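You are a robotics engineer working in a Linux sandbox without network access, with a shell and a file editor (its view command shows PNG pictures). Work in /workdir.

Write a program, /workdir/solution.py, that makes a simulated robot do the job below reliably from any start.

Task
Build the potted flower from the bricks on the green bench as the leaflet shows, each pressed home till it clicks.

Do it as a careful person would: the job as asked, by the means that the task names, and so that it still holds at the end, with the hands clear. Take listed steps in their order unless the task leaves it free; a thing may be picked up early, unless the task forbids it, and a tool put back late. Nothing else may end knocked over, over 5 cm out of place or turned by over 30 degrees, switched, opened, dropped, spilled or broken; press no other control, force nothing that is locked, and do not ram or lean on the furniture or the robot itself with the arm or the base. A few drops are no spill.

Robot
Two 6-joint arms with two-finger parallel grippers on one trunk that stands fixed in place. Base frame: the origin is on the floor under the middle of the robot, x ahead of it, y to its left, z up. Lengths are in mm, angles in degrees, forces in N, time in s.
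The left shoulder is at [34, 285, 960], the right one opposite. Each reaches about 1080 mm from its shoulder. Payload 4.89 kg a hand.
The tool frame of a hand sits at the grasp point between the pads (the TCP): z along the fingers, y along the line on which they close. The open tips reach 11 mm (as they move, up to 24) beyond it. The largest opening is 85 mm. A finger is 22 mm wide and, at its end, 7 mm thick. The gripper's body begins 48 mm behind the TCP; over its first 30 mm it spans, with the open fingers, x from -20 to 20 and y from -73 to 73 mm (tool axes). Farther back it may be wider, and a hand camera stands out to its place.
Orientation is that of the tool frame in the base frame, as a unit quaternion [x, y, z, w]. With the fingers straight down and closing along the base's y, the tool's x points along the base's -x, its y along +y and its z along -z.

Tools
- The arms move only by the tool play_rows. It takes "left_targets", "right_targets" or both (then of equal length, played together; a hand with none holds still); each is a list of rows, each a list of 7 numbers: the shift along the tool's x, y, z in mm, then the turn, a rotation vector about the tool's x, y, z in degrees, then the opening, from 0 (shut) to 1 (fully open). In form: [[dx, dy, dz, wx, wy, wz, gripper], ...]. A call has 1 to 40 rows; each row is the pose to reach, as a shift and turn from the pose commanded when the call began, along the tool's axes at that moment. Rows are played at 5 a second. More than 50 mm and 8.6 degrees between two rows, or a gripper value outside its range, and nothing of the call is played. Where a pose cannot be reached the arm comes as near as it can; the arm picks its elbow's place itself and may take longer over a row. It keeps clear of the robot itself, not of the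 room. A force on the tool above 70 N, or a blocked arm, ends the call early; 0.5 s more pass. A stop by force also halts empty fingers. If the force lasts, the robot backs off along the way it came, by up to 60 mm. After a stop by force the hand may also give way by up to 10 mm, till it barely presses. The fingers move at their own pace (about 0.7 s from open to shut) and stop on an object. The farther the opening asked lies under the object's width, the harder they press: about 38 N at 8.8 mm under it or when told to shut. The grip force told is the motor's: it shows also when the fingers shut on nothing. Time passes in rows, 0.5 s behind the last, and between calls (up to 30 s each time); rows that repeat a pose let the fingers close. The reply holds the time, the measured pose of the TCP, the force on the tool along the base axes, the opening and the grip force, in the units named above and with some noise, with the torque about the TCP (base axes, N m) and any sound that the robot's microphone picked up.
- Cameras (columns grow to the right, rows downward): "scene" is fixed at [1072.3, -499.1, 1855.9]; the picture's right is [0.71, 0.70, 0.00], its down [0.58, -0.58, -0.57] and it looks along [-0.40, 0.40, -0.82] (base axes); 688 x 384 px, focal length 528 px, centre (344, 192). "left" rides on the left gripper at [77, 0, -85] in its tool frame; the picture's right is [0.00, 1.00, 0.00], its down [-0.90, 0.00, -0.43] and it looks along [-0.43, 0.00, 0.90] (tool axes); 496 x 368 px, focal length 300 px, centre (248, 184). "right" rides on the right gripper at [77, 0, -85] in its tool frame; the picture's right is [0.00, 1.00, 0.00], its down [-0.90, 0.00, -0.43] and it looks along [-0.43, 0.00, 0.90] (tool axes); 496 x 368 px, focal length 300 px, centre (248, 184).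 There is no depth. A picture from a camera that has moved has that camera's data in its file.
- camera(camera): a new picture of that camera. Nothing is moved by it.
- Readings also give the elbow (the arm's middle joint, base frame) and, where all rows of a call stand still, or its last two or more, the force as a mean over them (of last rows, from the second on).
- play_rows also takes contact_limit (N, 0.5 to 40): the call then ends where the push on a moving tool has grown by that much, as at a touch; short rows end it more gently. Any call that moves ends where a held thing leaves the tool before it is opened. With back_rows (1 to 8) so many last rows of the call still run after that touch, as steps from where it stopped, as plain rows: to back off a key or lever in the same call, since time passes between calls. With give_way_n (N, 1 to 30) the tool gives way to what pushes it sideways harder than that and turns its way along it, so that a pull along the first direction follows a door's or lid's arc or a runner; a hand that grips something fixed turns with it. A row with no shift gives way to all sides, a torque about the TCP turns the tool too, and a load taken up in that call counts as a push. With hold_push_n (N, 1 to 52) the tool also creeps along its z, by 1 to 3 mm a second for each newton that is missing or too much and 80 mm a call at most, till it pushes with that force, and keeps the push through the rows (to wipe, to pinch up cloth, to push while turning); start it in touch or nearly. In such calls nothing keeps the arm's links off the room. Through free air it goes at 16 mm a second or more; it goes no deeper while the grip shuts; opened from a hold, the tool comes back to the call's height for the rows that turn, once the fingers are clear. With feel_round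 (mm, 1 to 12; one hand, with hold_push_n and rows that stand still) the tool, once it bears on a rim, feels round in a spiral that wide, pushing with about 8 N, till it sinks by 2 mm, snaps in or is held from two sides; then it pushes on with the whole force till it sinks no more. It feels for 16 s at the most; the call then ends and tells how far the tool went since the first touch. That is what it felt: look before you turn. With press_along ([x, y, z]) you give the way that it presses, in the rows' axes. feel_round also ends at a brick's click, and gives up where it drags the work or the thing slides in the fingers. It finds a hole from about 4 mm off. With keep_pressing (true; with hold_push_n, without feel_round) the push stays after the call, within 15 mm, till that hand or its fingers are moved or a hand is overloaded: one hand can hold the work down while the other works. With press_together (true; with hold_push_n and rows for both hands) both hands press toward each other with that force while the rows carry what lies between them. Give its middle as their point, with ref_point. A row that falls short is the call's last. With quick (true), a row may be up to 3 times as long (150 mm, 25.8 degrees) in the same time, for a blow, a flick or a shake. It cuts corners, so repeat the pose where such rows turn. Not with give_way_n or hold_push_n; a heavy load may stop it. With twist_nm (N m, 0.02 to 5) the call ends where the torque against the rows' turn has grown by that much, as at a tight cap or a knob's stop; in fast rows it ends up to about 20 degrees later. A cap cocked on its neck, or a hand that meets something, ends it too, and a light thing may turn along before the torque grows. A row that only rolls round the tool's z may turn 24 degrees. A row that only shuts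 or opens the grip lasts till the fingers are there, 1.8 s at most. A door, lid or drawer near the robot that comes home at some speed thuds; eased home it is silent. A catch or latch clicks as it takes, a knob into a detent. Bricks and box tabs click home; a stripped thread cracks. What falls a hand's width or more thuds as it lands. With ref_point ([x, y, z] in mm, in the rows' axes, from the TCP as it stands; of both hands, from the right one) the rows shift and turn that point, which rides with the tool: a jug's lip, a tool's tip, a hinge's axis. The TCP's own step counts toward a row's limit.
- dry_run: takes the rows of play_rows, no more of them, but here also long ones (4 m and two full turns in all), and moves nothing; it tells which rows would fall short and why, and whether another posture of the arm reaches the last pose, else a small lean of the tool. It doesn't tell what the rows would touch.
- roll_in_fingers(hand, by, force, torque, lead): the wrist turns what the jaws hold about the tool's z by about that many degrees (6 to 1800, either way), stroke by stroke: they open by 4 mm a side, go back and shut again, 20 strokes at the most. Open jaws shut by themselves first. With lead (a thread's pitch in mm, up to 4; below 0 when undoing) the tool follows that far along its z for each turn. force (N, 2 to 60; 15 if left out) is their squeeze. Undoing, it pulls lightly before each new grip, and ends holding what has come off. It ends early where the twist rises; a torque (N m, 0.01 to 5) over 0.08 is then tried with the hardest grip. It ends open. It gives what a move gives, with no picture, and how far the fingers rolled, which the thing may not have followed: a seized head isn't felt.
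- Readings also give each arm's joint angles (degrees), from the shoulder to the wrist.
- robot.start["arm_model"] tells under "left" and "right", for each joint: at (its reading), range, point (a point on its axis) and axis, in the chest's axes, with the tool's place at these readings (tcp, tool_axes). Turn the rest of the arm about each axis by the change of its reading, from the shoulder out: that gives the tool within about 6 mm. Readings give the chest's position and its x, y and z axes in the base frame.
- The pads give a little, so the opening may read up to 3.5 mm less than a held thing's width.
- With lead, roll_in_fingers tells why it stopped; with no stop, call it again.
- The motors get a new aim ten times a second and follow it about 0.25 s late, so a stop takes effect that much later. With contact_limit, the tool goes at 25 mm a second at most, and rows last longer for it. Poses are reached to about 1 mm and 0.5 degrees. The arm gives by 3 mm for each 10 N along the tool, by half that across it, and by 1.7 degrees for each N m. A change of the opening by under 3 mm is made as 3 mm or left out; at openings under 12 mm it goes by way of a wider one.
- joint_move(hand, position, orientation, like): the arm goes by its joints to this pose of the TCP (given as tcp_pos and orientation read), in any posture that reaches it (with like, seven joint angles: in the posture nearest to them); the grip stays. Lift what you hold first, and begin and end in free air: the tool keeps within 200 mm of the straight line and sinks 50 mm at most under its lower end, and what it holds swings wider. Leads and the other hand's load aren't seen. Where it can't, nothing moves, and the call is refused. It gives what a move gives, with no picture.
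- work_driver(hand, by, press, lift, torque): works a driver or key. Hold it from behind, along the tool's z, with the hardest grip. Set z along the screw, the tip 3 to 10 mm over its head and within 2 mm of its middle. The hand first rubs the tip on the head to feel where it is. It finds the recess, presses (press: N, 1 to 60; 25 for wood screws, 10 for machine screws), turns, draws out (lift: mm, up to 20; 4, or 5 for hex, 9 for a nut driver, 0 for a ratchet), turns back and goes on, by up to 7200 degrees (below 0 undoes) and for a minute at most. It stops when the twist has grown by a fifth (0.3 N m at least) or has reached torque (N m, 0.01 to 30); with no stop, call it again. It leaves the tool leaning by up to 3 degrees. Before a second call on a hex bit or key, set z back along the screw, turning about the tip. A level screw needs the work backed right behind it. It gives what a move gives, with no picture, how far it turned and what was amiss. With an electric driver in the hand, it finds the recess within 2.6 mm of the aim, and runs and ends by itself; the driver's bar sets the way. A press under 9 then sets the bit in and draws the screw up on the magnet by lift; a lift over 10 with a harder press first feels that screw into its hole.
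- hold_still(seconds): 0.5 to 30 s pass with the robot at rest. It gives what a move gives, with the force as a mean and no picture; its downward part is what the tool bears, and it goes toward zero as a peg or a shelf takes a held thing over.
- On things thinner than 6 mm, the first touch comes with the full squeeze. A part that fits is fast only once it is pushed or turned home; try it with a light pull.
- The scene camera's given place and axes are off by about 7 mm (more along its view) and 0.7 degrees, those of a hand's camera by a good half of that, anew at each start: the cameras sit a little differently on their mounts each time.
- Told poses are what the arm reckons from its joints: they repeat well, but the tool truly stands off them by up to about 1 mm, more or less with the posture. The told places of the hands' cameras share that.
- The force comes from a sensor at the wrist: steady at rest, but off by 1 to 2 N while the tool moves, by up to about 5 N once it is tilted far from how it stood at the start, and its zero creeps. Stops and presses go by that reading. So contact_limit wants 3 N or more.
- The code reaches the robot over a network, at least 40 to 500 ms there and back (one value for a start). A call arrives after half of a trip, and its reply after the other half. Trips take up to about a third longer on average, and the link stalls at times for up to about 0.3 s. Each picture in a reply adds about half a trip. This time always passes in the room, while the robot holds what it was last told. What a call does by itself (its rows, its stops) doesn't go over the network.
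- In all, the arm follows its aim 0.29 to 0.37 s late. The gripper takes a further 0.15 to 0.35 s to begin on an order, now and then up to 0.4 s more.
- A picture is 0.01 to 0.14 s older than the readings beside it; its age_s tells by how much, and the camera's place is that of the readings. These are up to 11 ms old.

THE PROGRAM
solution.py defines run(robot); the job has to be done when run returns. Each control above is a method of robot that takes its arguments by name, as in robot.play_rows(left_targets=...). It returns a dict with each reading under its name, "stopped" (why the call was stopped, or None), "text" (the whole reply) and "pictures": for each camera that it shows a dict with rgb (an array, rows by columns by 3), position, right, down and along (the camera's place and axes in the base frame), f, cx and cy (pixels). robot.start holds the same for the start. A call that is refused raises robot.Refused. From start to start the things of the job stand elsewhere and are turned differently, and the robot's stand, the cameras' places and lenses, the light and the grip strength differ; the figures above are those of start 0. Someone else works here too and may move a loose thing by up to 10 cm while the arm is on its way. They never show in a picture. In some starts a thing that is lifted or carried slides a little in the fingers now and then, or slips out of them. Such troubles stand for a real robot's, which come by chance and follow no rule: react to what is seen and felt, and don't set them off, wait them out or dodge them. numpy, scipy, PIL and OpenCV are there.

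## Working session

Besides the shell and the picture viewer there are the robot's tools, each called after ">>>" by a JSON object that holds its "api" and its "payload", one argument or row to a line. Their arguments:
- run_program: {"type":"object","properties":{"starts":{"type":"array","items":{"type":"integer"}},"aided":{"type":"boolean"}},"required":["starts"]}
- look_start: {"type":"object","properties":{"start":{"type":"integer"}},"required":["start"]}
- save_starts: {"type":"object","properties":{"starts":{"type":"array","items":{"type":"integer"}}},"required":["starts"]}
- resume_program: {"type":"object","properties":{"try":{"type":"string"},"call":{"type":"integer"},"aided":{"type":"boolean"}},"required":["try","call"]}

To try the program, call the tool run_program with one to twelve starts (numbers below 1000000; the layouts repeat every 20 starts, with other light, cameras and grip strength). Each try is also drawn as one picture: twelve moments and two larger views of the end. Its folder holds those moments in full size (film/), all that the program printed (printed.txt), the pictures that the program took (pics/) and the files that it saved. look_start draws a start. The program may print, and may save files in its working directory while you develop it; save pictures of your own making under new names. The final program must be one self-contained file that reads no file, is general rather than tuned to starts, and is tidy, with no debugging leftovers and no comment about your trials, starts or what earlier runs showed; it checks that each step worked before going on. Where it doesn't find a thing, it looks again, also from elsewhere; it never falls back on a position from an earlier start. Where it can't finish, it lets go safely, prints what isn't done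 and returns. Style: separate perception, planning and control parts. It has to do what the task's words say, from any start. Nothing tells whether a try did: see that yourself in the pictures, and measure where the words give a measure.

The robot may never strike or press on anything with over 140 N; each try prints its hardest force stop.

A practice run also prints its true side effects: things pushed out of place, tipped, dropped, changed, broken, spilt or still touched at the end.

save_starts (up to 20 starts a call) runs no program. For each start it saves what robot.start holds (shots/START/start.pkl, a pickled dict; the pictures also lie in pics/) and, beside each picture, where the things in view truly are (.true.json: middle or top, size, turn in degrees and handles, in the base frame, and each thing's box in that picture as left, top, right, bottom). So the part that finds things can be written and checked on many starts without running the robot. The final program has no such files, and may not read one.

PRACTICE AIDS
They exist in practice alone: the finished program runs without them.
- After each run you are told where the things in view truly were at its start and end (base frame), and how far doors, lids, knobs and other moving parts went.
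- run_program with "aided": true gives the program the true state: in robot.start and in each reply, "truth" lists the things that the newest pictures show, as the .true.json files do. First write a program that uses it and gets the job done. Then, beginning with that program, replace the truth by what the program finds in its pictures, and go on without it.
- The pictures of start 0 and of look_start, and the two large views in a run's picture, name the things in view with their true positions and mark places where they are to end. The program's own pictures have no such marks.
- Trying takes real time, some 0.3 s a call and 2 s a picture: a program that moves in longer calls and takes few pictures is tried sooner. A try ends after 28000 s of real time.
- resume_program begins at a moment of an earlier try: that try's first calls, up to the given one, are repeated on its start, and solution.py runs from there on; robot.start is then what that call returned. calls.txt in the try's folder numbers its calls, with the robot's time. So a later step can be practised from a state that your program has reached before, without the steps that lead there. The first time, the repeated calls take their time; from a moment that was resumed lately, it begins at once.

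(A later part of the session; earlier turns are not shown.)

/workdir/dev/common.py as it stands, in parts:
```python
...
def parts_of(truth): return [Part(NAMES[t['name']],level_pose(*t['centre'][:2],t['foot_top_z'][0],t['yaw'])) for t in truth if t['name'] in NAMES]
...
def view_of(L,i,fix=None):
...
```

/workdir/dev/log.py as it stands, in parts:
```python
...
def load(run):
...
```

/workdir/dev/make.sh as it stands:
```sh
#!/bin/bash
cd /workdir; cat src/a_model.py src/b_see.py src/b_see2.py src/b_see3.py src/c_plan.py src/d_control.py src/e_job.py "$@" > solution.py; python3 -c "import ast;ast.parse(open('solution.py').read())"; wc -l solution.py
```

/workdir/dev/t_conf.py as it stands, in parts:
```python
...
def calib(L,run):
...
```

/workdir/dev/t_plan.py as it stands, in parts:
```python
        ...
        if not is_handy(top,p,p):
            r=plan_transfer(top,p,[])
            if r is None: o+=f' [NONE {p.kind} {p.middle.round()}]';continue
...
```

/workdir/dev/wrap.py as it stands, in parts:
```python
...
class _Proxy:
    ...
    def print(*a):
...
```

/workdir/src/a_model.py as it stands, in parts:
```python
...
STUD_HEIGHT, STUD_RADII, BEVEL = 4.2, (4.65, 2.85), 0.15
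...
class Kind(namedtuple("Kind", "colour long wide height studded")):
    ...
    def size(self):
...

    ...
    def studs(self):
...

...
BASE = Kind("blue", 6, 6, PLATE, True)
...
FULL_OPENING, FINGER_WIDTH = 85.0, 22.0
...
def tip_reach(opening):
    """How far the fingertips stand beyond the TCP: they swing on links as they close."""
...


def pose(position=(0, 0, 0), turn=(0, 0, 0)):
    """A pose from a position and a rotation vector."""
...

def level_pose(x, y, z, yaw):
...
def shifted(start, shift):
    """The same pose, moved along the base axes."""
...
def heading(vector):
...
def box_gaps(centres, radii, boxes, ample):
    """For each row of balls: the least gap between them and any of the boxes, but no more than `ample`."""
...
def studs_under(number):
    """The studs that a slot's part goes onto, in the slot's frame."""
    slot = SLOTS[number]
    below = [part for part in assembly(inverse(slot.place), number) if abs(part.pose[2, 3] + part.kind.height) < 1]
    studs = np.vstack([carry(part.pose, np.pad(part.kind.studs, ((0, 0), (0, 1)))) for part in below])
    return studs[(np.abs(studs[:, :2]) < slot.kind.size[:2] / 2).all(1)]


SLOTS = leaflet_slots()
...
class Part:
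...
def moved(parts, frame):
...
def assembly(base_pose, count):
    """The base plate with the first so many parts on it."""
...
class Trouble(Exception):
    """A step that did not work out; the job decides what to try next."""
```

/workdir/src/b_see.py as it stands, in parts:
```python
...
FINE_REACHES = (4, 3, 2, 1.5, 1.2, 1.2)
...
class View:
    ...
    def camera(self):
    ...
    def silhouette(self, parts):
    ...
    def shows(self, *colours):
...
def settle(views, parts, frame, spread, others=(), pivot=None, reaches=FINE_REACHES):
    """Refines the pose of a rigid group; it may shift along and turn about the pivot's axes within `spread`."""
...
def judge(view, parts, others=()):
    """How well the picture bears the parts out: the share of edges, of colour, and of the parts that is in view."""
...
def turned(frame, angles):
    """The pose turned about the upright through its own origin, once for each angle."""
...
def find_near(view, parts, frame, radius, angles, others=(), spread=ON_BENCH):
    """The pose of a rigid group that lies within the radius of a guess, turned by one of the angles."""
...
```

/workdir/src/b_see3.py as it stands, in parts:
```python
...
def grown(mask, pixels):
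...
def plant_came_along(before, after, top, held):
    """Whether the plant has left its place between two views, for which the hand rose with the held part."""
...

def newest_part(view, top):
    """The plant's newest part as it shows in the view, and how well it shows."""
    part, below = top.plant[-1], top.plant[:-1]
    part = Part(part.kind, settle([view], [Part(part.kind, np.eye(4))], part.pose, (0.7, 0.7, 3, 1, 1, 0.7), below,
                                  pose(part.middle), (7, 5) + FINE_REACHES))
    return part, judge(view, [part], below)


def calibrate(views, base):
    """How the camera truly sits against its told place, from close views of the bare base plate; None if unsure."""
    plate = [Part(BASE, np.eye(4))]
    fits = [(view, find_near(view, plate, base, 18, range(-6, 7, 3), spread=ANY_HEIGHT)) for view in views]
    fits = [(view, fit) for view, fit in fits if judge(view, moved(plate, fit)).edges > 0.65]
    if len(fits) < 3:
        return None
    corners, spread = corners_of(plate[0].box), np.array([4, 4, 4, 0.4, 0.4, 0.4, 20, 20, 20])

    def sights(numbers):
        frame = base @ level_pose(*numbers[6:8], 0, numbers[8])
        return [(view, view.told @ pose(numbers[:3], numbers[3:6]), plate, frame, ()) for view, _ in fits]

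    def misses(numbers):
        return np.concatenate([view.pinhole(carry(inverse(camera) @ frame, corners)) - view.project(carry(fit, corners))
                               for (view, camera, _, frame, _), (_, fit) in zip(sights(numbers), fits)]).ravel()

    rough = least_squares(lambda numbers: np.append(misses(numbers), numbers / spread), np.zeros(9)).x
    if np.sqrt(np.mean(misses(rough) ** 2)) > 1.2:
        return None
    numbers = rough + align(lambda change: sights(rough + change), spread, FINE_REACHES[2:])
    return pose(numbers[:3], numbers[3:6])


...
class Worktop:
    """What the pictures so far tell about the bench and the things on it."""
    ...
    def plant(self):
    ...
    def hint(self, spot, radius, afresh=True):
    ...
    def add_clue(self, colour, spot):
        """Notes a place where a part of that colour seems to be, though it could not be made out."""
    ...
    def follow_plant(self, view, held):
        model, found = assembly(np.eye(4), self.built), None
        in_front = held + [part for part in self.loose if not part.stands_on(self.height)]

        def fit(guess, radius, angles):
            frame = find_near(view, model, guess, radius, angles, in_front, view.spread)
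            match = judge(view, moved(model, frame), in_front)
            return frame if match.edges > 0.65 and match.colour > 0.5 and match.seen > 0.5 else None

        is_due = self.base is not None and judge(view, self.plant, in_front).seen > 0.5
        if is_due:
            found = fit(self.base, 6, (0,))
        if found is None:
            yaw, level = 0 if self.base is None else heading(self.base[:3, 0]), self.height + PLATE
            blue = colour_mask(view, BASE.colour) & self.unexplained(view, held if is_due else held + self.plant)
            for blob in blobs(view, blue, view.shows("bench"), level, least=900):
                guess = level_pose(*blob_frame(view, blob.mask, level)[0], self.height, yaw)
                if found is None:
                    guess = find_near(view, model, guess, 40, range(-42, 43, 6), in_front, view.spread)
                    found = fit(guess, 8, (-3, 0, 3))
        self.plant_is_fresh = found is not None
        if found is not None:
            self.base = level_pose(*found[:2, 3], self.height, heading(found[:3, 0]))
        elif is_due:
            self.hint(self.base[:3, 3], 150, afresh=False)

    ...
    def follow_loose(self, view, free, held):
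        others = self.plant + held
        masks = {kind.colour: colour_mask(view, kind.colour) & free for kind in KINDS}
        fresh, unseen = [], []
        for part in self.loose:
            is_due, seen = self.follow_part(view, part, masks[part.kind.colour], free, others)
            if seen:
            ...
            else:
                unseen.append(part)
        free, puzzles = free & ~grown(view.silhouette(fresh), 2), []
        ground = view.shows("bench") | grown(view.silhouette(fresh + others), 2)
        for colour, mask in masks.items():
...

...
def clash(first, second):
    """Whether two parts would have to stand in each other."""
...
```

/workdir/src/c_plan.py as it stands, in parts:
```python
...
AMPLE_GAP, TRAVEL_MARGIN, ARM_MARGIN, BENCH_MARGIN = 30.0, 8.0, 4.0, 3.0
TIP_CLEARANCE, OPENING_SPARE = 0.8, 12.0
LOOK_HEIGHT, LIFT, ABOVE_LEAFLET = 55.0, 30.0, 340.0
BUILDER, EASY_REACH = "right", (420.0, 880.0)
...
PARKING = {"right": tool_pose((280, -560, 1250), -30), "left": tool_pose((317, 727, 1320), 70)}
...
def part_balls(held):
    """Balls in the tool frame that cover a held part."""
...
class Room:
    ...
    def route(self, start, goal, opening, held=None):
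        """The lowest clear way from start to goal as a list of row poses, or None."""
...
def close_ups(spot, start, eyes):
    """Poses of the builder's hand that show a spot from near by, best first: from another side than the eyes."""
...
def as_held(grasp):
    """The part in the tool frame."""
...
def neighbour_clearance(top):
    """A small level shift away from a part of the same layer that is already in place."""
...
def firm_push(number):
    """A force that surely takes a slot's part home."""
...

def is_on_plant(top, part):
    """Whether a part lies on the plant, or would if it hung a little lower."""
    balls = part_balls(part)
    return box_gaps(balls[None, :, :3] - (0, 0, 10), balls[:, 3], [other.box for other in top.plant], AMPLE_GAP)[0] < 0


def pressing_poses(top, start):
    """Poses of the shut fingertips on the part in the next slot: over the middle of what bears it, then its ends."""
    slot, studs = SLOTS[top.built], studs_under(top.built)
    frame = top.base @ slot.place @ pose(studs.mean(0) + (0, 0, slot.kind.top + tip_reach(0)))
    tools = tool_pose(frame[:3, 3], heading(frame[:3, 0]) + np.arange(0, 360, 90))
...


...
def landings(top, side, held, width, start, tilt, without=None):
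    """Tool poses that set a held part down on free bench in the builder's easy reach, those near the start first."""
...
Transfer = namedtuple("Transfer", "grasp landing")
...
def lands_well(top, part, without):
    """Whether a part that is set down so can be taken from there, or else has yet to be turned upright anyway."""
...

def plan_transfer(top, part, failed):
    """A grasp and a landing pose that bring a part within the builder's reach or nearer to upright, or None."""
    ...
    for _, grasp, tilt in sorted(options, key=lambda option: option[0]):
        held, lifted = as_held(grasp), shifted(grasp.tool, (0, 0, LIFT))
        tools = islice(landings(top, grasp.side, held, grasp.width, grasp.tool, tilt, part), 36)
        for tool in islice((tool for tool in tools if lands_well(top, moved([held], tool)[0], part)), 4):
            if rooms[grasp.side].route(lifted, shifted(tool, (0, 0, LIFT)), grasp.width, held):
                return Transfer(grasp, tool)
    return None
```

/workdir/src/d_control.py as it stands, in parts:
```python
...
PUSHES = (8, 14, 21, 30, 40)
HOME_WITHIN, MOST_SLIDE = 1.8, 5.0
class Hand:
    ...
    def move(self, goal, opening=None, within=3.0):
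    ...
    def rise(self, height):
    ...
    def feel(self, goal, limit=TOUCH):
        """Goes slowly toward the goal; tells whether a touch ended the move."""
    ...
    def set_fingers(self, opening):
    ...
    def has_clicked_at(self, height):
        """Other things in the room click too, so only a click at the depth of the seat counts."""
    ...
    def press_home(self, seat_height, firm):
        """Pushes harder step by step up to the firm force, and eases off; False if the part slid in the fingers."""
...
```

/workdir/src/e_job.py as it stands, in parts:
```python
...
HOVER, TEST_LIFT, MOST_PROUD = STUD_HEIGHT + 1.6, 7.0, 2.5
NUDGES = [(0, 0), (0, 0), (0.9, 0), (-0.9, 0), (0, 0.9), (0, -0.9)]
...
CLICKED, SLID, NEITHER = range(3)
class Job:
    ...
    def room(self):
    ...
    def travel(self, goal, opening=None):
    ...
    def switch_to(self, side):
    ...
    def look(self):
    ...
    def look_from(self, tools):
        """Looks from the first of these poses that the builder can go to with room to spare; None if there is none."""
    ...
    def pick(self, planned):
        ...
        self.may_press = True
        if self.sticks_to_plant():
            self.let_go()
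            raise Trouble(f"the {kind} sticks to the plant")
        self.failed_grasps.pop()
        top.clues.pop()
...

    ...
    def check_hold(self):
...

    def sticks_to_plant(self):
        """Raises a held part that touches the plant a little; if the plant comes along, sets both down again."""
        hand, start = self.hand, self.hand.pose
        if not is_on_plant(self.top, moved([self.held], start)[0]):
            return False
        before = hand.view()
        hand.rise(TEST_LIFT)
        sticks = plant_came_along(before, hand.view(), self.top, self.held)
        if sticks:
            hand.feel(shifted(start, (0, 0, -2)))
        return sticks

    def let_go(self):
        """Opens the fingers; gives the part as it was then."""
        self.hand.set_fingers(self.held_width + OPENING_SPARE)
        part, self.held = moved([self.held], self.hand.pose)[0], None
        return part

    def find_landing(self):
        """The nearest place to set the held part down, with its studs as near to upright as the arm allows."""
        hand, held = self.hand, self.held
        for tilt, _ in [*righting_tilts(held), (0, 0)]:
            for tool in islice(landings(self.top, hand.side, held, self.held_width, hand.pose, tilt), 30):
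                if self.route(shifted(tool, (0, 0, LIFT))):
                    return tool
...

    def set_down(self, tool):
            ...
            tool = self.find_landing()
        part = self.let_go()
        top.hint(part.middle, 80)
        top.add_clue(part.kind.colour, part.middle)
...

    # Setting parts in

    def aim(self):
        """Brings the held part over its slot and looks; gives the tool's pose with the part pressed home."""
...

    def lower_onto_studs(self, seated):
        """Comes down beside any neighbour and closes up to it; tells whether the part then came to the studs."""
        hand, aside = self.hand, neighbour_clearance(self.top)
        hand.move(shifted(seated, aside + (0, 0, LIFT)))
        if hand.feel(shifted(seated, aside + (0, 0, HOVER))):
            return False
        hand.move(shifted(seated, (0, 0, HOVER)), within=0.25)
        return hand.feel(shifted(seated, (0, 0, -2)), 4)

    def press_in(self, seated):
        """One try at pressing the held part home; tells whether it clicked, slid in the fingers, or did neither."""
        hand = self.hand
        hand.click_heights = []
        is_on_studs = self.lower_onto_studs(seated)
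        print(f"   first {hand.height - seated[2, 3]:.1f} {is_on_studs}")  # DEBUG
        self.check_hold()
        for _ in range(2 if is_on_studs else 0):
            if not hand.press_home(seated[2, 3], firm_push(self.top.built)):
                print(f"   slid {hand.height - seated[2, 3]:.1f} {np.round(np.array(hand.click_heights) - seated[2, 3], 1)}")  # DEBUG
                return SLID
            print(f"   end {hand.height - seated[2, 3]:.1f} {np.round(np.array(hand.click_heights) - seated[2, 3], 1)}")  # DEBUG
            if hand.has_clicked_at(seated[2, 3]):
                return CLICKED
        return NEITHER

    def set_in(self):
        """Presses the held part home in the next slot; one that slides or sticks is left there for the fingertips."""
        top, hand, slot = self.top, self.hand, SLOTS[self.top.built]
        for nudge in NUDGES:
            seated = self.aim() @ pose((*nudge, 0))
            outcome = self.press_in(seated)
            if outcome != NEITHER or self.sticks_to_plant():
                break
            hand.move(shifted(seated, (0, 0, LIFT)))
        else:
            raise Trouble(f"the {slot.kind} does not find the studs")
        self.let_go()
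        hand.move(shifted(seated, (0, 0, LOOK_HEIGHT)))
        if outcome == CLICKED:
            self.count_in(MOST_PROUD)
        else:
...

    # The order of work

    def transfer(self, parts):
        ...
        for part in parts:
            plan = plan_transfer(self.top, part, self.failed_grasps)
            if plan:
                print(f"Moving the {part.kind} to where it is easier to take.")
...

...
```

```bash
cd /workdir; for s in 31 19 13 7; do echo == $s; head -42 runs/013_start$s/log.txt | cut -c1-150; done
```

```text
== 31
65    stick [0.94 0.96 0.34]
65    X hover False
70    first 3.6 True
75    end 0.5 [0.5]
78    stick [0.63 0.35 0.59]
79    X home True
82    confirm True [0.97 0.67 1.   0.96] 0.5
82 Step 2: the orange 2x4 brick is pressed home.
95    first 3.6 True
100    end -0.5 [-0.6]
103    stick [0.93 0.4  0.91]
104    X home True
115    fingertips 6.2 []
124    fingertips 6.5 []
133    fingertips 6.3 []
135 Trouble: the orange 2x4 brick does not go home.
177    first 23.9 False
182    first 23.7 False
187    first 23.8 False
192    first 22.6 False
195    stick [0.86 0.43 0.84]
200 Trouble: the right arm was stopped in row 3 (right hand): the force on the tool passed its limit at 70 N (the readings are from after the stop).
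235 Moving the orange 2x4 brick to where it is easier to take.
235    right (0, 0, 0, 0) [ 542. -424.  775.] [0. 0. 1.] [ 480. -570.  764.] [-71.   0.]
243    stick [0.87 0.43 0.84]
245 Trouble: the orange 2x4 brick sticks to the plant.
297 Trouble: the right arm fell short of its goal.
300 Trouble: the right arm fell short of its goal.
345 Trouble: the right arm fell short of its goal.
389 Trouble: the right arm fell short of its goal.
444 Trouble: the right arm fell short of its goal.
449 Trouble: the right arm fell short of its goal.
452 Trouble: the right arm fell short of its goal.
456 Trouble: the right arm fell short of its goal.
456 Not finished: the orange 2x4 brick cannot be put down. Still to be set in: orange 2x4 brick (step 2), orange 2x4 brick (step 3), orange 2x4 brick 
== 19
26 Moving the green 2x6 plate to where it is easier to take.
26    right (15, 0, 0, 0) [397. 187. 743.] [-0. -0.  1.] [419. 175. 766.] [-101.   15.]
40 Moving the white 2x2 tile to where it is easier to take.
40    right (15, 0, 0, 0) [833. 154. 743.] [-0. -0.  1.] [760. -30. 766.] [-176.   15.]
55 Moving the red 2x4 brick to where it is easier to take.
55    right (-15, 0, 0, 0) [881.  47. 749.] [-0.  0.  1.] [492. 161. 769.] [ 51. -15.]
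67 Moving the orange 2x4 brick to where it is easier to take.
67    left (25, -12, 0, 0) [927. 317. 749.] [ 0. -0.  1.] [539. 249. 762.] [-96.  25.]
97    stick [0.95 0.95 0.31]
97    X hover False
103    first 3.5 True
108    end -1.7 [0.1]
111    stick [0.95 0.37 0.94]
112    X home True
115    confirm True [0.96 0.84 1.   0.94] 0.4
115 Step 2: the orange 2x4 brick is pressed home.
128    first 3.6 True
133    end -1.7 [-1.6]
136    stick [0.9  0.27 0.95]
137    X home True
148    fingertips 6.3 []
157    fingertips 6.4 []
166    fingertips 6.5 []
168 Trouble: the orange 2x4 brick does not go home.
212    first 23.9 False
217    first 23.6 False
222    first 22.7 False
249 Trouble: the plant cannot be made out.
257 Trouble: the right arm fell short of its goal.
260 Trouble: the right arm fell short of its goal.
264 Trouble: the right arm fell short of its goal.
264 Not finished: the orange 2x4 brick cannot be put down. Still to be set in: orange 2x4 brick (step 2), orange 2x4 brick (step 3), orange 2x4 brick 
== 13
33 Moving the red 2x4 brick to where it is easier to take.
33    right (25, 0, 0, 0) [942.  33. 749.] [-0. -0.  1.] [517. -17. 767.] [-169.   25.]
47 Moving the red 2x4 brick to where it is easier to take.
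47    right (55, -36, 0, 0) [976. 121. 749.] [0. 0. 1.] [474.  37. 760.] [-41.  55.]
47 Trouble: there is no clear way to the next place.
49 Moving the red 2x4 brick to where it is easier to take.
49    right (55, -36, 0, 0) [976. 121. 749.] [0. 0. 1.] [474.  37. 760.] [-41.  55.]
49 Trouble: there is no clear way to the next place.
51 Moving the red 2x4 brick to where it is easier to take.
51    right (55, -36, 0, 0) [976. 121. 749.] [0. 0. 1.] [474.  37. 760.] [-41.  55.]
51 Trouble: there is no clear way to the next place.
52 Moving the red 2x4 brick to where it is easier to take.
52    right (55, -36, 0, 0) [976. 121. 749.] [0. 0. 1.] [474.  37. 760.] [-41.  55.]
52 Trouble: there is no clear way to the next place.
53 Moving the red 2x4 brick to where it is easier to take.
53    right (55, -36, 0, 0) [976. 121. 749.] [0. 0. 1.] [474.  37. 760.] [-41.  55.]
53 Trouble: there is no clear way to the next place.
68    stick [0.94 0.92 0.2 ]
68    X hover False
74    first 3.4 True
79    end -2.1 [-2.3]
82    stick [0.94 0.36 0.91]
83    X home True
86    confirm True [0.97 0.83 1.   0.96] 0.4
86 Step 2: the orange 2x4 brick is pressed home.
86 Moving the orange 2x4 brick to where it is easier to take.
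86    right (-15, 0, 0, 0) [837.  85. 749.] [-0. -0.  1.] [ 628. -168.  763.] [ 58. -15.]
98 Moving the red 2x4 brick to where it is easier to take.
98    right (-45, 36, 0, 0) [976. 121. 749.] [0. 0. 1.] [456.  34. 765.] [ 52. -45.]
113 Moving the black 2x4 plate to where it is easier to take.
113    right (-30, 0, 0, 0) [1030. -165.  743.] [ 0. -0.  1.] [ 903. -205.  766.] [-255.  -30.]
128 Moving the orange 2x4 brick to where it is easier to take.
128    right (0, 0, 0, 0) [ 838. -164.  749.] [-0.  0.  1.] [ 825. -195.  769.] [-14.   0.]
153    first 4.2 True
158    end -2.4 [-2.4]
161    stick [0.93 0.29 0.89]
162    X home True
173    fingertips 6.2 []
182    fingertips 6.4 []
191    fingertips 6.3 []
193 Trouble: the orange 2x4 brick does not go home.
236    first 23.5 False
== 7
53 Moving the red 2x4 brick to where it is easier to take.
53    right (-15, 0, 0, 0) [ 958. -115.  748.] [0. 0. 1.] [ 880. -121.  768.] [ 11. -15.]
71 Moving the red 2x2 brick to where it is easier to take.
71    right (-30, 0, 0, 0) [915.  91. 748.] [-0. -0.  1.] [807.  20. 765.] [ 75. -30.]
98    stick [0.89 0.89 0.25]
98    X hover False
104    first 3.1 True
109    end 0.1 [-0.]
112    stick [0.93 0.37 0.9 ]
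113    X home True
116    confirm True [0.94 0.83 1.   0.92] 0.8
116 Step 2: the orange 2x4 brick is pressed home.
129    first 3.7 True
134    end -1.1 [0.4]
137    stick [0.83 0.23 0.9 ]
138    X home True
149    fingertips 6.6 []
158    fingertips 6.5 []
167    fingertips 6.5 []
169 Trouble: the orange 2x4 brick does not go home.
210    first 23.8 False
215    first 23.7 False
220    first 23.8 False
225    first 23.3 False
230    first 23.7 False
235    first 23.3 False
236 Trouble: the orange 2x4 brick does not find the studs.
241    stick [0.84 0.86 0.31]
287    first 24.0 False
292    first 23.9 False
297    first 23.7 False
302    first 23.9 False
307    first 23.5 False
312    first 23.9 False
313 Trouble: the orange 2x4 brick does not find the studs.
361    first 23.5 False
366    first 23.7 False
371    first 22.4 False
398 Trouble: the plant cannot be made out.
409 Trouble: the right arm fell short of its goal.
412 Trouble: the right arm fell short of its goal.
416 Trouble: the right arm fell short of its goal.
```

```bash
cd /workdir; cat dev/t_conf.py; cat dev/log.py; ls runs; du -sh runs; df -h /workdir | tail -1
```

```text
import sys; sys.path.insert(0,'/workdir/dev')
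from common import *
from log import load
import re
def calib(L,run):
    f=f'/tmp/fix_{run}.pkl'
    if not os.path.exists(f):
        cams=[i for i,c in enumerate(L['calls']) if c[0]=='camera' and c[1]['camera']=='right']
        k=next(i for i,c in enumerate(L['calls']) if 'contact_limit' in c[1])
        base=[p for i in cams if i<k for p in parts_of(L['calls'][i][2]['truth']) if p.kind==BASE][-1].pose
        h=L['calls'][k][2]['right_tcp_pos'][2]-tip_reach(0); base[2,3]=h
        pickle.dump((calibrate([view_of(L,i) for i in cams if i<k][-7:],base),h),open(f,'wb'))
    return pickle.load(open(f,'rb'))
if __name__=='__main__':
  for run in sys.argv[1:]:
    L=load(run); fix,h=calib(L,run); n=0; out=[]
    for l in open(f'/workdir/runs/{run}/log.txt'):
        if ' Step ' not in l: continue
        n+=1; i=int(l.split()[0])-1
        while L['calls'][i-2][0]=='camera' or L['calls'][i-3][0]=='camera' and L['calls'][i-1][0]!='camera' and L['calls'][i-2][0]!='camera' and 'targets' in str(L['calls'][i-2][1]) and False: i-=2
        v=view_of(L,i,fix); T=parts_of([t for j in (i,) for t in L['calls'][j][2]['truth']]); b=[p for p in T if p.kind==BASE]
        if not b: out.append('nobase'); continue
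        model=assembly(np.eye(4),n); best=None
        for a in (0,90):
            g=level_pose(*b[0].pose[:2,3],h,heading(b[0].pose[:3,0])+a)
            for a2 in (0,180):
                f=find_near(v,model,turned(g,[a2])[0],4,(0,)); e=judge(v,moved(model,f)); e=e.edges+e.colour
                if best is None or e>best[0]: best=e,f
        plant=moved(model,best[1]); last=plant[-1]
        f=settle([v],[Part(last.kind,np.eye(4))],last.pose,(0.7,0.7,3,1,1,0.7),plant[:-1],reaches=(7,5)+FINE_REACHES)
        o=inverse(last.pose)@f
        out.append(f'{n}:{judge(v,[last],plant[:-1]).edges:.2f}/{judge(v,[Part(last.kind,f)],plant[:-1]).edges:.2f} z{o[2,3]:.1f} xy{np.hypot(*o[:2,3]):.1f} t{np.degrees(np.arccos(o[2,2])):.1f}')
    print(run,' | '.join(out))
import sys,pickle,glob,numpy as np
from scipy.spatial.transform import Rotation as R
np.set_printoptions(suppress=True,precision=1,linewidth=200)
def load(run):
    f=open(sorted(glob.glob(f'/workdir/runs/{run}*/calls.pkl'),key=len)[0] if not run.startswith('/') else run,'rb'); s=pickle.load(f)
    if 'calls' in s: return s
    calls=[]
    try:
        while True: calls.append(pickle.load(f))
    except (EOFError,pickle.UnpicklingError): pass
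    return dict(start=s,calls=calls)
def yt(q):
    M=R.from_quat(q).as_matrix(); return round(np.degrees(np.arctan2(M[1,1],M[0,1]))-90),round(np.degrees(np.arctan2(M[2,0],-M[2,2])))
def line(i,c):
    n,kw,r=c
    if 'refused' in r: return f'{i} {n} REFUSED {r["refused"][:200]}'
    if n=='camera': return f'{i} camera {kw["camera"]}'
    side='left' if 'left_targets' in kw or kw.get('hand')=='left' else 'right'
    rows=kw.get(side+'_targets',[[0]*7])
    o={k:v for k,v in kw.items() if 'targets' not in k}
    if side+'_tcp_pos' not in r: return f'{i} {n} {r.get("text")[:300]}'
    return f"{i} t{r['time_s']:.0f} {n[:4]} {side[0]} n{len(rows)} g{rows[-1][6]*85:.0f} {o or ''} p{np.array(r[side+'_tcp_pos'])} {yt(r[side+'_orientation'])} F{np.array(r[side+'_contact_force'])} w{r[side+'_width']} {r.get('heard') or ''} {(r['stopped'] or '')[:70]}"
if __name__=='__main__':
    L=load(sys.argv[1]); a=int(sys.argv[2]) if len(sys.argv)>2 else 0; b=int(sys.argv[3]) if len(sys.argv)>3 else 10**6
    for i,c in enumerate(L['calls']):
        if a<=i<b: print(line(i,c))
002_start0
003_start19
004_start0
005_start0
006_start0
007_start0
008_start0
008_start17
009_start0
009_start19
009_start2
009_start7
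010_start7
011_start0
011_start11
012_start0
012_start1
012_start13
012_start19
012_start2
012_start5
013_start13
013_start19
013_start31
013_start7
2.0G	runs
/dev/vda        252G  3.4G   78G   5% /
```

```bash
cd /workdir; python3 - <<'EOF'
def sub(path, old, new):
    s = open(path).read()
    assert s.count(old) == 1, (path, old, s.count(old))
    open(path, 'w').write(s.replace(old, new))
def between(path, a, b, new):
    s = open(path).read(); i = s.index(a); j = s.index(b, i)
    open(path, 'w').write(s[:i] + new + s[j:])
sub('src/a_model.py', '''    return studs[(np.abs(studs[:, :2]) < slot.kind.size[:2] / 2).all(1)]''', '''    return studs[(np.abs(studs[:, :2]) < slot.kind.size[:2] / 2).all(1), :2]''')
sub('src/c_plan.py', 'pose(studs.mean(0) + (0, 0, slot.kind.top + tip_reach(0)))', 'pose((*studs.mean(0), slot.kind.top + tip_reach(0)))')
between('src/c_plan.py', 'def is_on_plant', 'def pressing_poses', '''def is_on_plant(top, part):
    """Whether a part lies on the plant or hangs close over it."""
    balls = part_balls(part)
    lowered = balls[:, :3] - np.outer((10, 20, 30), (0, 0, 1))[:, None]
    return box_gaps(lowered, balls[:, 3], [other.box for other in top.plant], AMPLE_GAP).min() < 0


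''')
sub('src/c_plan.py','def plan_transfer(top, part, failed):','def plan_transfer(top, part, starts, failed):')
sub('src/c_plan.py','''        held, lifted = as_held(grasp), shifted(grasp.tool, (0, 0, LIFT))
        tools = islice(landings(top, grasp.side, held, grasp.width, grasp.tool, tilt, part), 36)
        for tool in islice((tool for tool in tools if lands_well(top, moved([held], tool)[0], part)), 4):
            if rooms[grasp.side].route(lifted, shifted(tool, (0, 0, LIFT)), grasp.width, held):
                return Transfer(grasp, tool)
''','''        room, held = rooms[grasp.side], as_held(grasp)
        if room.route(starts[grasp.side], shifted(grasp.tool, (0, 0, LOOK_HEIGHT)), FULL_OPENING):
            tools = islice(landings(top, grasp.side, held, grasp.width, grasp.tool, tilt, part), 36)
            for tool in islice((tool for tool in tools if lands_well(top, moved([held], tool)[0], part)), 4):
                if room.route(shifted(grasp.tool, (0, 0, LIFT)), shifted(tool, (0, 0, LIFT)), grasp.width, held):
                    return Transfer(grasp, tool)
''')
between('src/b_see3.py', 'def newest_part', 'def calibrate', '''def part_in_slot(view, base, number):
    """A slot's part as it shows in the view, and how well it shows."""
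    *below, part = assembly(base, number + 1)
    part = Part(part.kind, settle([view], [Part(part.kind, np.eye(4))], part.pose, (0.7, 0.7, 3, 1, 1, 0.7), below,
                                  pose(part.middle), (7, 5) + FINE_REACHES))
    return part, judge(view, [part], below)


''')
sub('src/b_see3.py','''        free, puzzles = free & ~grown(view.silhouette(fresh), 2), []
''','''        if self.plant_is_fresh and self.built < len(SLOTS) and not held:
            part, match = part_in_slot(view, self.base, self.built)
            if min(match.edges - 0.2, match.colour, match.seen) > 0.55:
                fresh = [other for other in fresh if not clash(part, other)] + [part]
        free, puzzles = free & ~grown(view.silhouette(fresh), 2), []
''')
p='src/e_job.py'
sub(p,'''        if self.sticks_to_plant():
            self.let_go()
            raise Trouble(f"the {kind} sticks''','''        if is_on_plant(top, grasp.part) and self.sticks_to_plant():
            self.let_go()
            raise Trouble(f"the {kind} sticks''')
between(p,'    def sticks_to_plant','    def find_landing','''    def sticks_to_plant(self):
        """Raises the held part a little; if the plant comes along, sets both down again."""
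        hand, start, before = self.hand, self.hand.pose, self.hand.view()
        hand.rise(TEST_LIFT)
        sticks = plant_came_along(before, hand.view(), self.top, self.held)
        if sticks:
            hand.feel(shifted(start, (0, 0, -2)))
        return sticks

    def let_go(self):
        self.hand.set_fingers(self.held_width + OPENING_SPARE)
        self.held = None

    def leave_part(self):
        """Lets go of the held part where it is, and looks how it has come to lie."""
        part = moved([self.held], self.hand.pose)[0]
        self.let_go()
        self.top.hint(part.middle, 80)
        self.top.add_clue(part.kind.colour, part.middle)
        self.search_is_due = True
        self.hand.rise(LOOK_HEIGHT)
        self.look()

''')
between(p,'        part = self.let_go()\n        top.hint','\n    # Setting parts in','''        self.leave_part()
''')
between(p,'    def lower_onto_studs','    # The order of work','''    def lower_onto_studs(self, seated):
        """Comes down beside any neighbour, closes up to it, and feels for the studs."""
        hand, aside = self.hand, neighbour_clearance(self.top)
        hand.move(shifted(seated, aside + (0, 0, LIFT)))
        if hand.feel(shifted(seated, aside + (0, 0, HOVER))):
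            raise Trouble(f"the {self.held.kind} met something above its slot")
        hand.move(shifted(seated, (0, 0, HOVER)), within=0.25)
        if not hand.feel(shifted(seated, (0, 0, -2)), 4):
            raise Trouble(f"the {self.held.kind} did not meet the studs")
        self.check_hold()

    def press_in(self, seated):
        """One try at pressing the held part home; tells whether it clicked, slid in the fingers, or did neither."""
        hand = self.hand
        hand.click_heights = []
        self.lower_onto_studs(seated)
        print(f"   first {hand.height - seated[2, 3]:.1f}")  # DEBUG
        for _ in range(2):
            if not hand.press_home(seated[2, 3], firm_push(self.top.built)):
                print(f"   slid {hand.height - seated[2, 3]:.1f} {np.round(np.array(hand.click_heights) - seated[2, 3], 1)}")  # DEBUG
                return SLID
            print(f"   end {hand.height - seated[2, 3]:.1f} {np.round(np.array(hand.click_heights) - seated[2, 3], 1)}")  # DEBUG
            if hand.has_clicked_at(seated[2, 3]):
                return CLICKED
        return NEITHER

    def set_in(self):
        """Presses the held part home in the next slot; one that slides or sticks is left there for the fingertips."""
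        for nudge in NUDGES:
            seated = self.aim() @ pose((*nudge, 0))
            outcome = self.press_in(seated)
            if outcome == CLICKED:
                self.let_go()
                self.hand.move(shifted(seated, (0, 0, LOOK_HEIGHT)))
                return self.count_in(MOST_PROUD)
            if outcome == SLID or self.sticks_to_plant():
                return self.leave_part()
            self.hand.move(shifted(seated, (0, 0, LIFT)))
        raise Trouble(f"the {self.held.kind} does not find the studs")

    def press_with_fingertips(self, part):
        """Presses on top of a part that lies in its slot, and feels whether it has gone down all the way."""
        self.switch_to(BUILDER)
        top, hand, self.may_press = self.top, self.hand, False
        hand.click_heights, tools = [], pressing_poses(top, hand.pose)
        self.travel(shifted(tools[0], (0, 0, LIFT)), 0)
        for tool in tools:
            hand.move(shifted(tool, (0, 0, hand.height - tool[2, 3])))
            if hand.feel(shifted(tool, (0, 0, -3))) and hand.height < tool[2, 3] + 2 * STUD_HEIGHT:
                hand.press_home(tool[2, 3], PUSHES[-1])
            is_down = abs(hand.height - tool[2, 3]) < HOME_WITHIN
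            print(f"   fingertips {hand.height - tool[2, 3]:.1f} {np.round(np.array(hand.click_heights) - tool[2, 3], 1)}")  # DEBUG
            hand.rise(12)
            if is_down and hand.has_clicked_at(tool[2, 3]):
                break
        hand.move(shifted(tools[0], (0, 0, LOOK_HEIGHT)), FULL_OPENING)
        if not is_down:
            self.look()
            raise Trouble(f"the {part.kind} does not go home")
        top.loose.remove(part)
        self.count_in(np.inf)

    def count_in(self, most_proud):
        """Counts the next slot as filled, unless views of the plant show it empty or its part standing too high."""
        top, number, slot, eyes, denials = self.top, self.top.built, SLOTS[self.top.built], [], 0
        top.built += 1
        view = self.look()
        while view and denials < 2:
            part, match = part_in_slot(view, top.base, number)
            print("   confirm", top.plant_is_fresh, np.round(match, 2), (part.pose - top.plant[-1].pose)[2, 3].round(1))  # DEBUG
            if top.plant_is_fresh and match.edges > 0.7 and match.colour > 0.45:
                if part.pose[2, 3] < top.plant[-1].pose[2, 3] + most_proud:
                    break
                top.built -= 1
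                top.loose.append(part)
                raise Trouble(f"the {slot.kind} stands too high")
            denials += top.plant_is_fresh and match.edges < 0.55
            eyes.append(view.camera[:3, 3])
            view = len(eyes) < 3 and self.look_from(close_ups(part.middle, self.hand.pose, eyes))
        if denials > 1:
            top.hint(top.base[:3, 3], 130)
            top.built -= 1
            raise Trouble(f"the {slot.kind} is not in its slot")
        print(f"Step {slot.step}: the {slot.kind} is pressed home.")

''')
sub(p,'''            plan = plan_transfer(self.top, part, self.failed_grasps)
''','''            plan = plan_transfer(self.top, part, {**PARKING, self.hand.side: self.hand.pose}, self.failed_grasps)
''')
sub(p,'''            if self.sticks_to_plant():
                part = self.let_go()
                top.add_clue(part.kind.colour, part.middle)
''','''            if is_on_plant(top, moved([self.held], hand.pose)[0]) and self.sticks_to_plant():
                self.leave_part()
''')
sub('dev/t_plan.py','plan_transfer(top,p,[])','plan_transfer(top,p,PARKING,[])')
EOF
cat > dev/t_slot.py <<'EOF'
import sys; sys.path.insert(0,'/workdir/dev')
from common import *
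from log import load
from t_conf import calib
for run in sys.argv[1:]:
    L=load(run); fix,h=calib(L,run)
    steps=[int(l.split()[0])-1 for l in open(f'/workdir/runs/{run}/log.txt') if ' Step ' in l]
    k=next(i for i,c in enumerate(L['calls']) if 'contact_limit' in c[1])
    pos=[];neg=[];yaw=None
    for i,c in enumerate(L['calls']):
        if i<k or c[0]!='camera' or c[1]['camera']!='right': continue
        v=view_of(L,i,fix); T=parts_of(c[2]['truth']); b=[p for p in T if p.kind==BASE]
        if not b or v.opening<38 or L['calls'][i-1][2].get('right_grip_force',0)>5: continue
        n=sum(s<=i for s in steps); g=level_pose(*b[0].pose[:2,3],h,heading(b[0].pose[:3,0]))
        if n==0: continue
        model=assembly(np.eye(4),n)
        if yaw is None: yaw=max((0,90,180,270),key=lambda a:judge(v,moved(model,find_near(v,model,turned(g,[a])[0],4,(0,)))).edges)
        top=Worktop(); top.height=h; top.base=turned(g,[yaw])[0]; top.built=n; top.follow_plant(v,[])
        if top.plant_is_fresh and n<15:
            p,m=part_in_slot(v,top.base,n); neg.append((round(min(m.edges-.2,m.colour,m.seen),2),i,n,np.round(m,2).tolist()))
        if i in steps:
            top.base=turned(g,[yaw])[0]; top.built=n-1; top.follow_plant(v,[]); p,m=part_in_slot(v,top.base,n-1)
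            pos.append(f"{n}:{'' if top.plant_is_fresh else 'STALE'}{min(m.edges-.2,m.colour,m.seen):.2f}")
    print(run,' '.join(pos)); print('   ',len(neg),sorted(neg)[-3:])
EOF
(python3 dev/t_slot.py 012_start0 012_start1 > /tmp/p1.txt 2>&1 & python3 dev/t_slot.py 012_start2 012_start5 > /tmp/p2.txt 2>&1; wait); cat /tmp/p1.txt /tmp/p2.txt
```

```text
012_start0 1:0.75 2:STALE0.76 3:0.72 4:0.76 5:0.66 6:STALE0.69 7:0.75 8:STALE0.78 9:0.67 10:STALE0.76 11:0.77 12:0.75 13:0.76 14:STALE0.73 15:0.79
    17 [(np.float32(0.19), 118, 3, [0.39, 0.81, 0.85, 0.24]), (np.float32(0.2), 337, 13, [0.4, 0.67, 1.0, 0.26]), (np.float32(0.8), 380, 14, [1.0, 1.0, 1.0, 0.0])]
012_start1 1:0.76 8:STALE0.70 9:0.63 10:STALE0.72 11:0.73 12:0.72 13:0.74 14:STALE0.64 15:0.80
    8 [(np.float32(0.01), 422, 11, [0.21, 0.33, 1.0, 0.2]), (np.float32(0.03), 362, 8, [0.23, 1.0, 1.0, 0.22]), (np.float32(0.05), 460, 13, [0.25, 0.59, 1.0, 0.25])]
012_start2 1:0.77 2:STALE0.78 4:STALE0.70 5:0.71 6:STALE0.71 7:0.74 8:STALE0.75 9:0.66 10:0.75 11:0.79 12:0.74 13:0.74 14:STALE0.67 15:0.77
    14 [(np.float32(0.08), 309, 7, [0.28, 0.31, 1.0, 0.26]), (np.float32(0.1), 331, 8, [0.3, 0.94, 1.0, 0.37]), (np.float32(0.8), 489, 14, [1.0, 1.0, 1.0, 0.0])]
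012_start5 1:0.77 2:0.75 3:0.70 4:0.72 5:0.62 6:STALE0.67 7:0.74 8:STALE0.74 9:0.69 10:STALE0.74 11:0.75 12:0.75 13:0.76 14:STALE0.50 15:0.80
    15 [(np.float32(0.14), 338, 9, [0.34, 0.69, 1.0, 0.17]), (np.float32(0.14), 448, 13, [0.34, 0.61, 1.0, 0.23]), (np.float32(0.24), 163, 3, [0.44, 0.77, 0.88, 0.18])]
```

```bash
cd /workdir; cat > dev/ed.py <<'EOF'
def sub(path, old, new):
    s = open(path).read()
    assert s.count(old) == 1, (path, old, s.count(old))
    open(path, 'w').write(s.replace(old, new))
def between(path, a, b, new):
    s = open(path).read(); i = s.index(a); j = s.index(b, i)
    open(path, 'w').write(s[:i] + new + s[j:])
EOF
python3 - <<'EOF'
import sys; sys.path.insert(0,'dev')
from ed import *
p='src/b_see3.py'
sub(p,'''        model, found = assembly(np.eye(4), self.built), None
        in_front''','''        model, found = assembly(np.eye(4), self.built), None
        in_front''')
sub(p,'''        def fit(guess, radius, angles):
            frame = find_near(view, model, guess, radius, angles, in_front, view.spread)
            match = judge(view, moved(model, frame), in_front)
''','''        def fit(parts, guess, radius, angles):
            frame = find_near(view, parts, guess, radius, angles, in_front, view.spread)
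            match = judge(view, moved(parts, frame), in_front)
''')
sub(p,'''            found = fit(self.base, 6, (0,))
''','''            found = fit(model, self.base, 6, (0,))
        if is_due and found is None and not held:
            found = fit(assembly(np.eye(4), self.built + 1), self.base, 6, (0,))
''')
sub(p,'found = fit(guess, 8, (-3, 0, 3))','found = fit(model, guess, 8, (-3, 0, 3))')
sub(p,'''            if min(match.edges - 0.2, match.colour, match.seen) > 0.55:
''','''            if is_borne_out(match):
''')
sub(p,'''def calibrate(views''','''def is_borne_out(match):
    return match.edges > 0.7 and match.colour > 0.45 and match.seen > 0.5


def calibrate(views''')
sub('src/e_job.py','if top.plant_is_fresh and match.edges > 0.7 and match.colour > 0.45:','if top.plant_is_fresh and is_borne_out(match):')
EOF
(python3 dev/t_slot.py 012_start0 012_start1 > /tmp/p1.txt 2>&1 & python3 dev/t_slot.py 012_start2 012_start5 > /tmp/p2.txt 2>&1; wait); cat /tmp/p1.txt /tmp/p2.txt; grep -n "" runs/012_start0/log.txt | tail -5
cat > dev/x_stick.py <<'EOF'

# experiment: leave parts for the fingertips, unpressed or home
_press_in=Job.press_in
_done=set()
def _x_press_in(self,seated):
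    n=self.top.built
    if n in _done: return _press_in(self,seated)
    _done.add(n)
    if n in (0,3,4,6,7,11,12,14):
        self.lower_onto_studs(seated); print('   X unpressed',n); return SLID
    r=_press_in(self,seated)
    if r==CLICKED and n in (1,5,9,13):
        print('   X home',n); return NEITHER
    return r
Job.press_in=_x_press_in
EOF
dev/make.sh dev/x_stick.py dev/wrap.py
```

```text
012_start0 1:0.75 2:0.78 3:0.72 4:0.76 5:0.66 6:0.67 7:0.75 8:0.78 9:0.67 10:0.76 11:0.77 12:0.75 13:0.76 14:0.73 15:0.79
    17 [(np.float32(0.19), 118, 3, [0.39, 0.81, 0.85, 0.24]), (np.float32(0.2), 337, 13, [0.4, 0.67, 1.0, 0.26]), (np.float32(0.8), 380, 14, [1.0, 1.0, 1.0, 0.0])]
012_start1 1:0.76 8:0.71 9:0.63 10:0.72 11:0.73 12:0.72 13:0.74 14:0.66 15:0.80
    8 [(np.float32(0.01), 422, 11, [0.21, 0.33, 1.0, 0.2]), (np.float32(0.03), 362, 8, [0.23, 1.0, 1.0, 0.22]), (np.float32(0.05), 460, 13, [0.25, 0.59, 1.0, 0.25])]
012_start2 1:0.77 2:0.79 4:0.70 5:0.71 6:0.72 7:0.74 8:0.76 9:0.66 10:0.75 11:0.79 12:0.74 13:0.74 14:0.68 15:0.77
    15 [(np.float32(0.1), 331, 8, [0.3, 0.94, 1.0, 0.37]), (np.float32(0.72), 465, 13, [0.92, 1.0, 1.0, 0.92]), (np.float32(0.8), 489, 14, [1.0, 1.0, 1.0, 0.0])]
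012_start5 1:0.77 2:0.75 3:0.70 4:0.72 5:0.62 6:0.69 7:0.74 8:0.75 9:0.69 10:0.73 11:0.75 12:0.75 13:0.76 14:0.67 15:0.80
    15 [(np.float32(0.14), 338, 9, [0.34, 0.69, 1.0, 0.17]), (np.float32(0.14), 448, 13, [0.34, 0.61, 1.0, 0.23]), (np.float32(0.24), 163, 3, [0.44, 0.77, 0.88, 0.18])]
31:359 Step 10: the red 2x4 brick is pressed home.
32:378    first 3.7 end -0.1 [-0.2]
33:381    unconfirmed True [0.42 1.   1.   0.  ]
34:383 Step 11: the white 2x2 tile is pressed home.
35:383 The potted flower is built.
2255 solution.py
```

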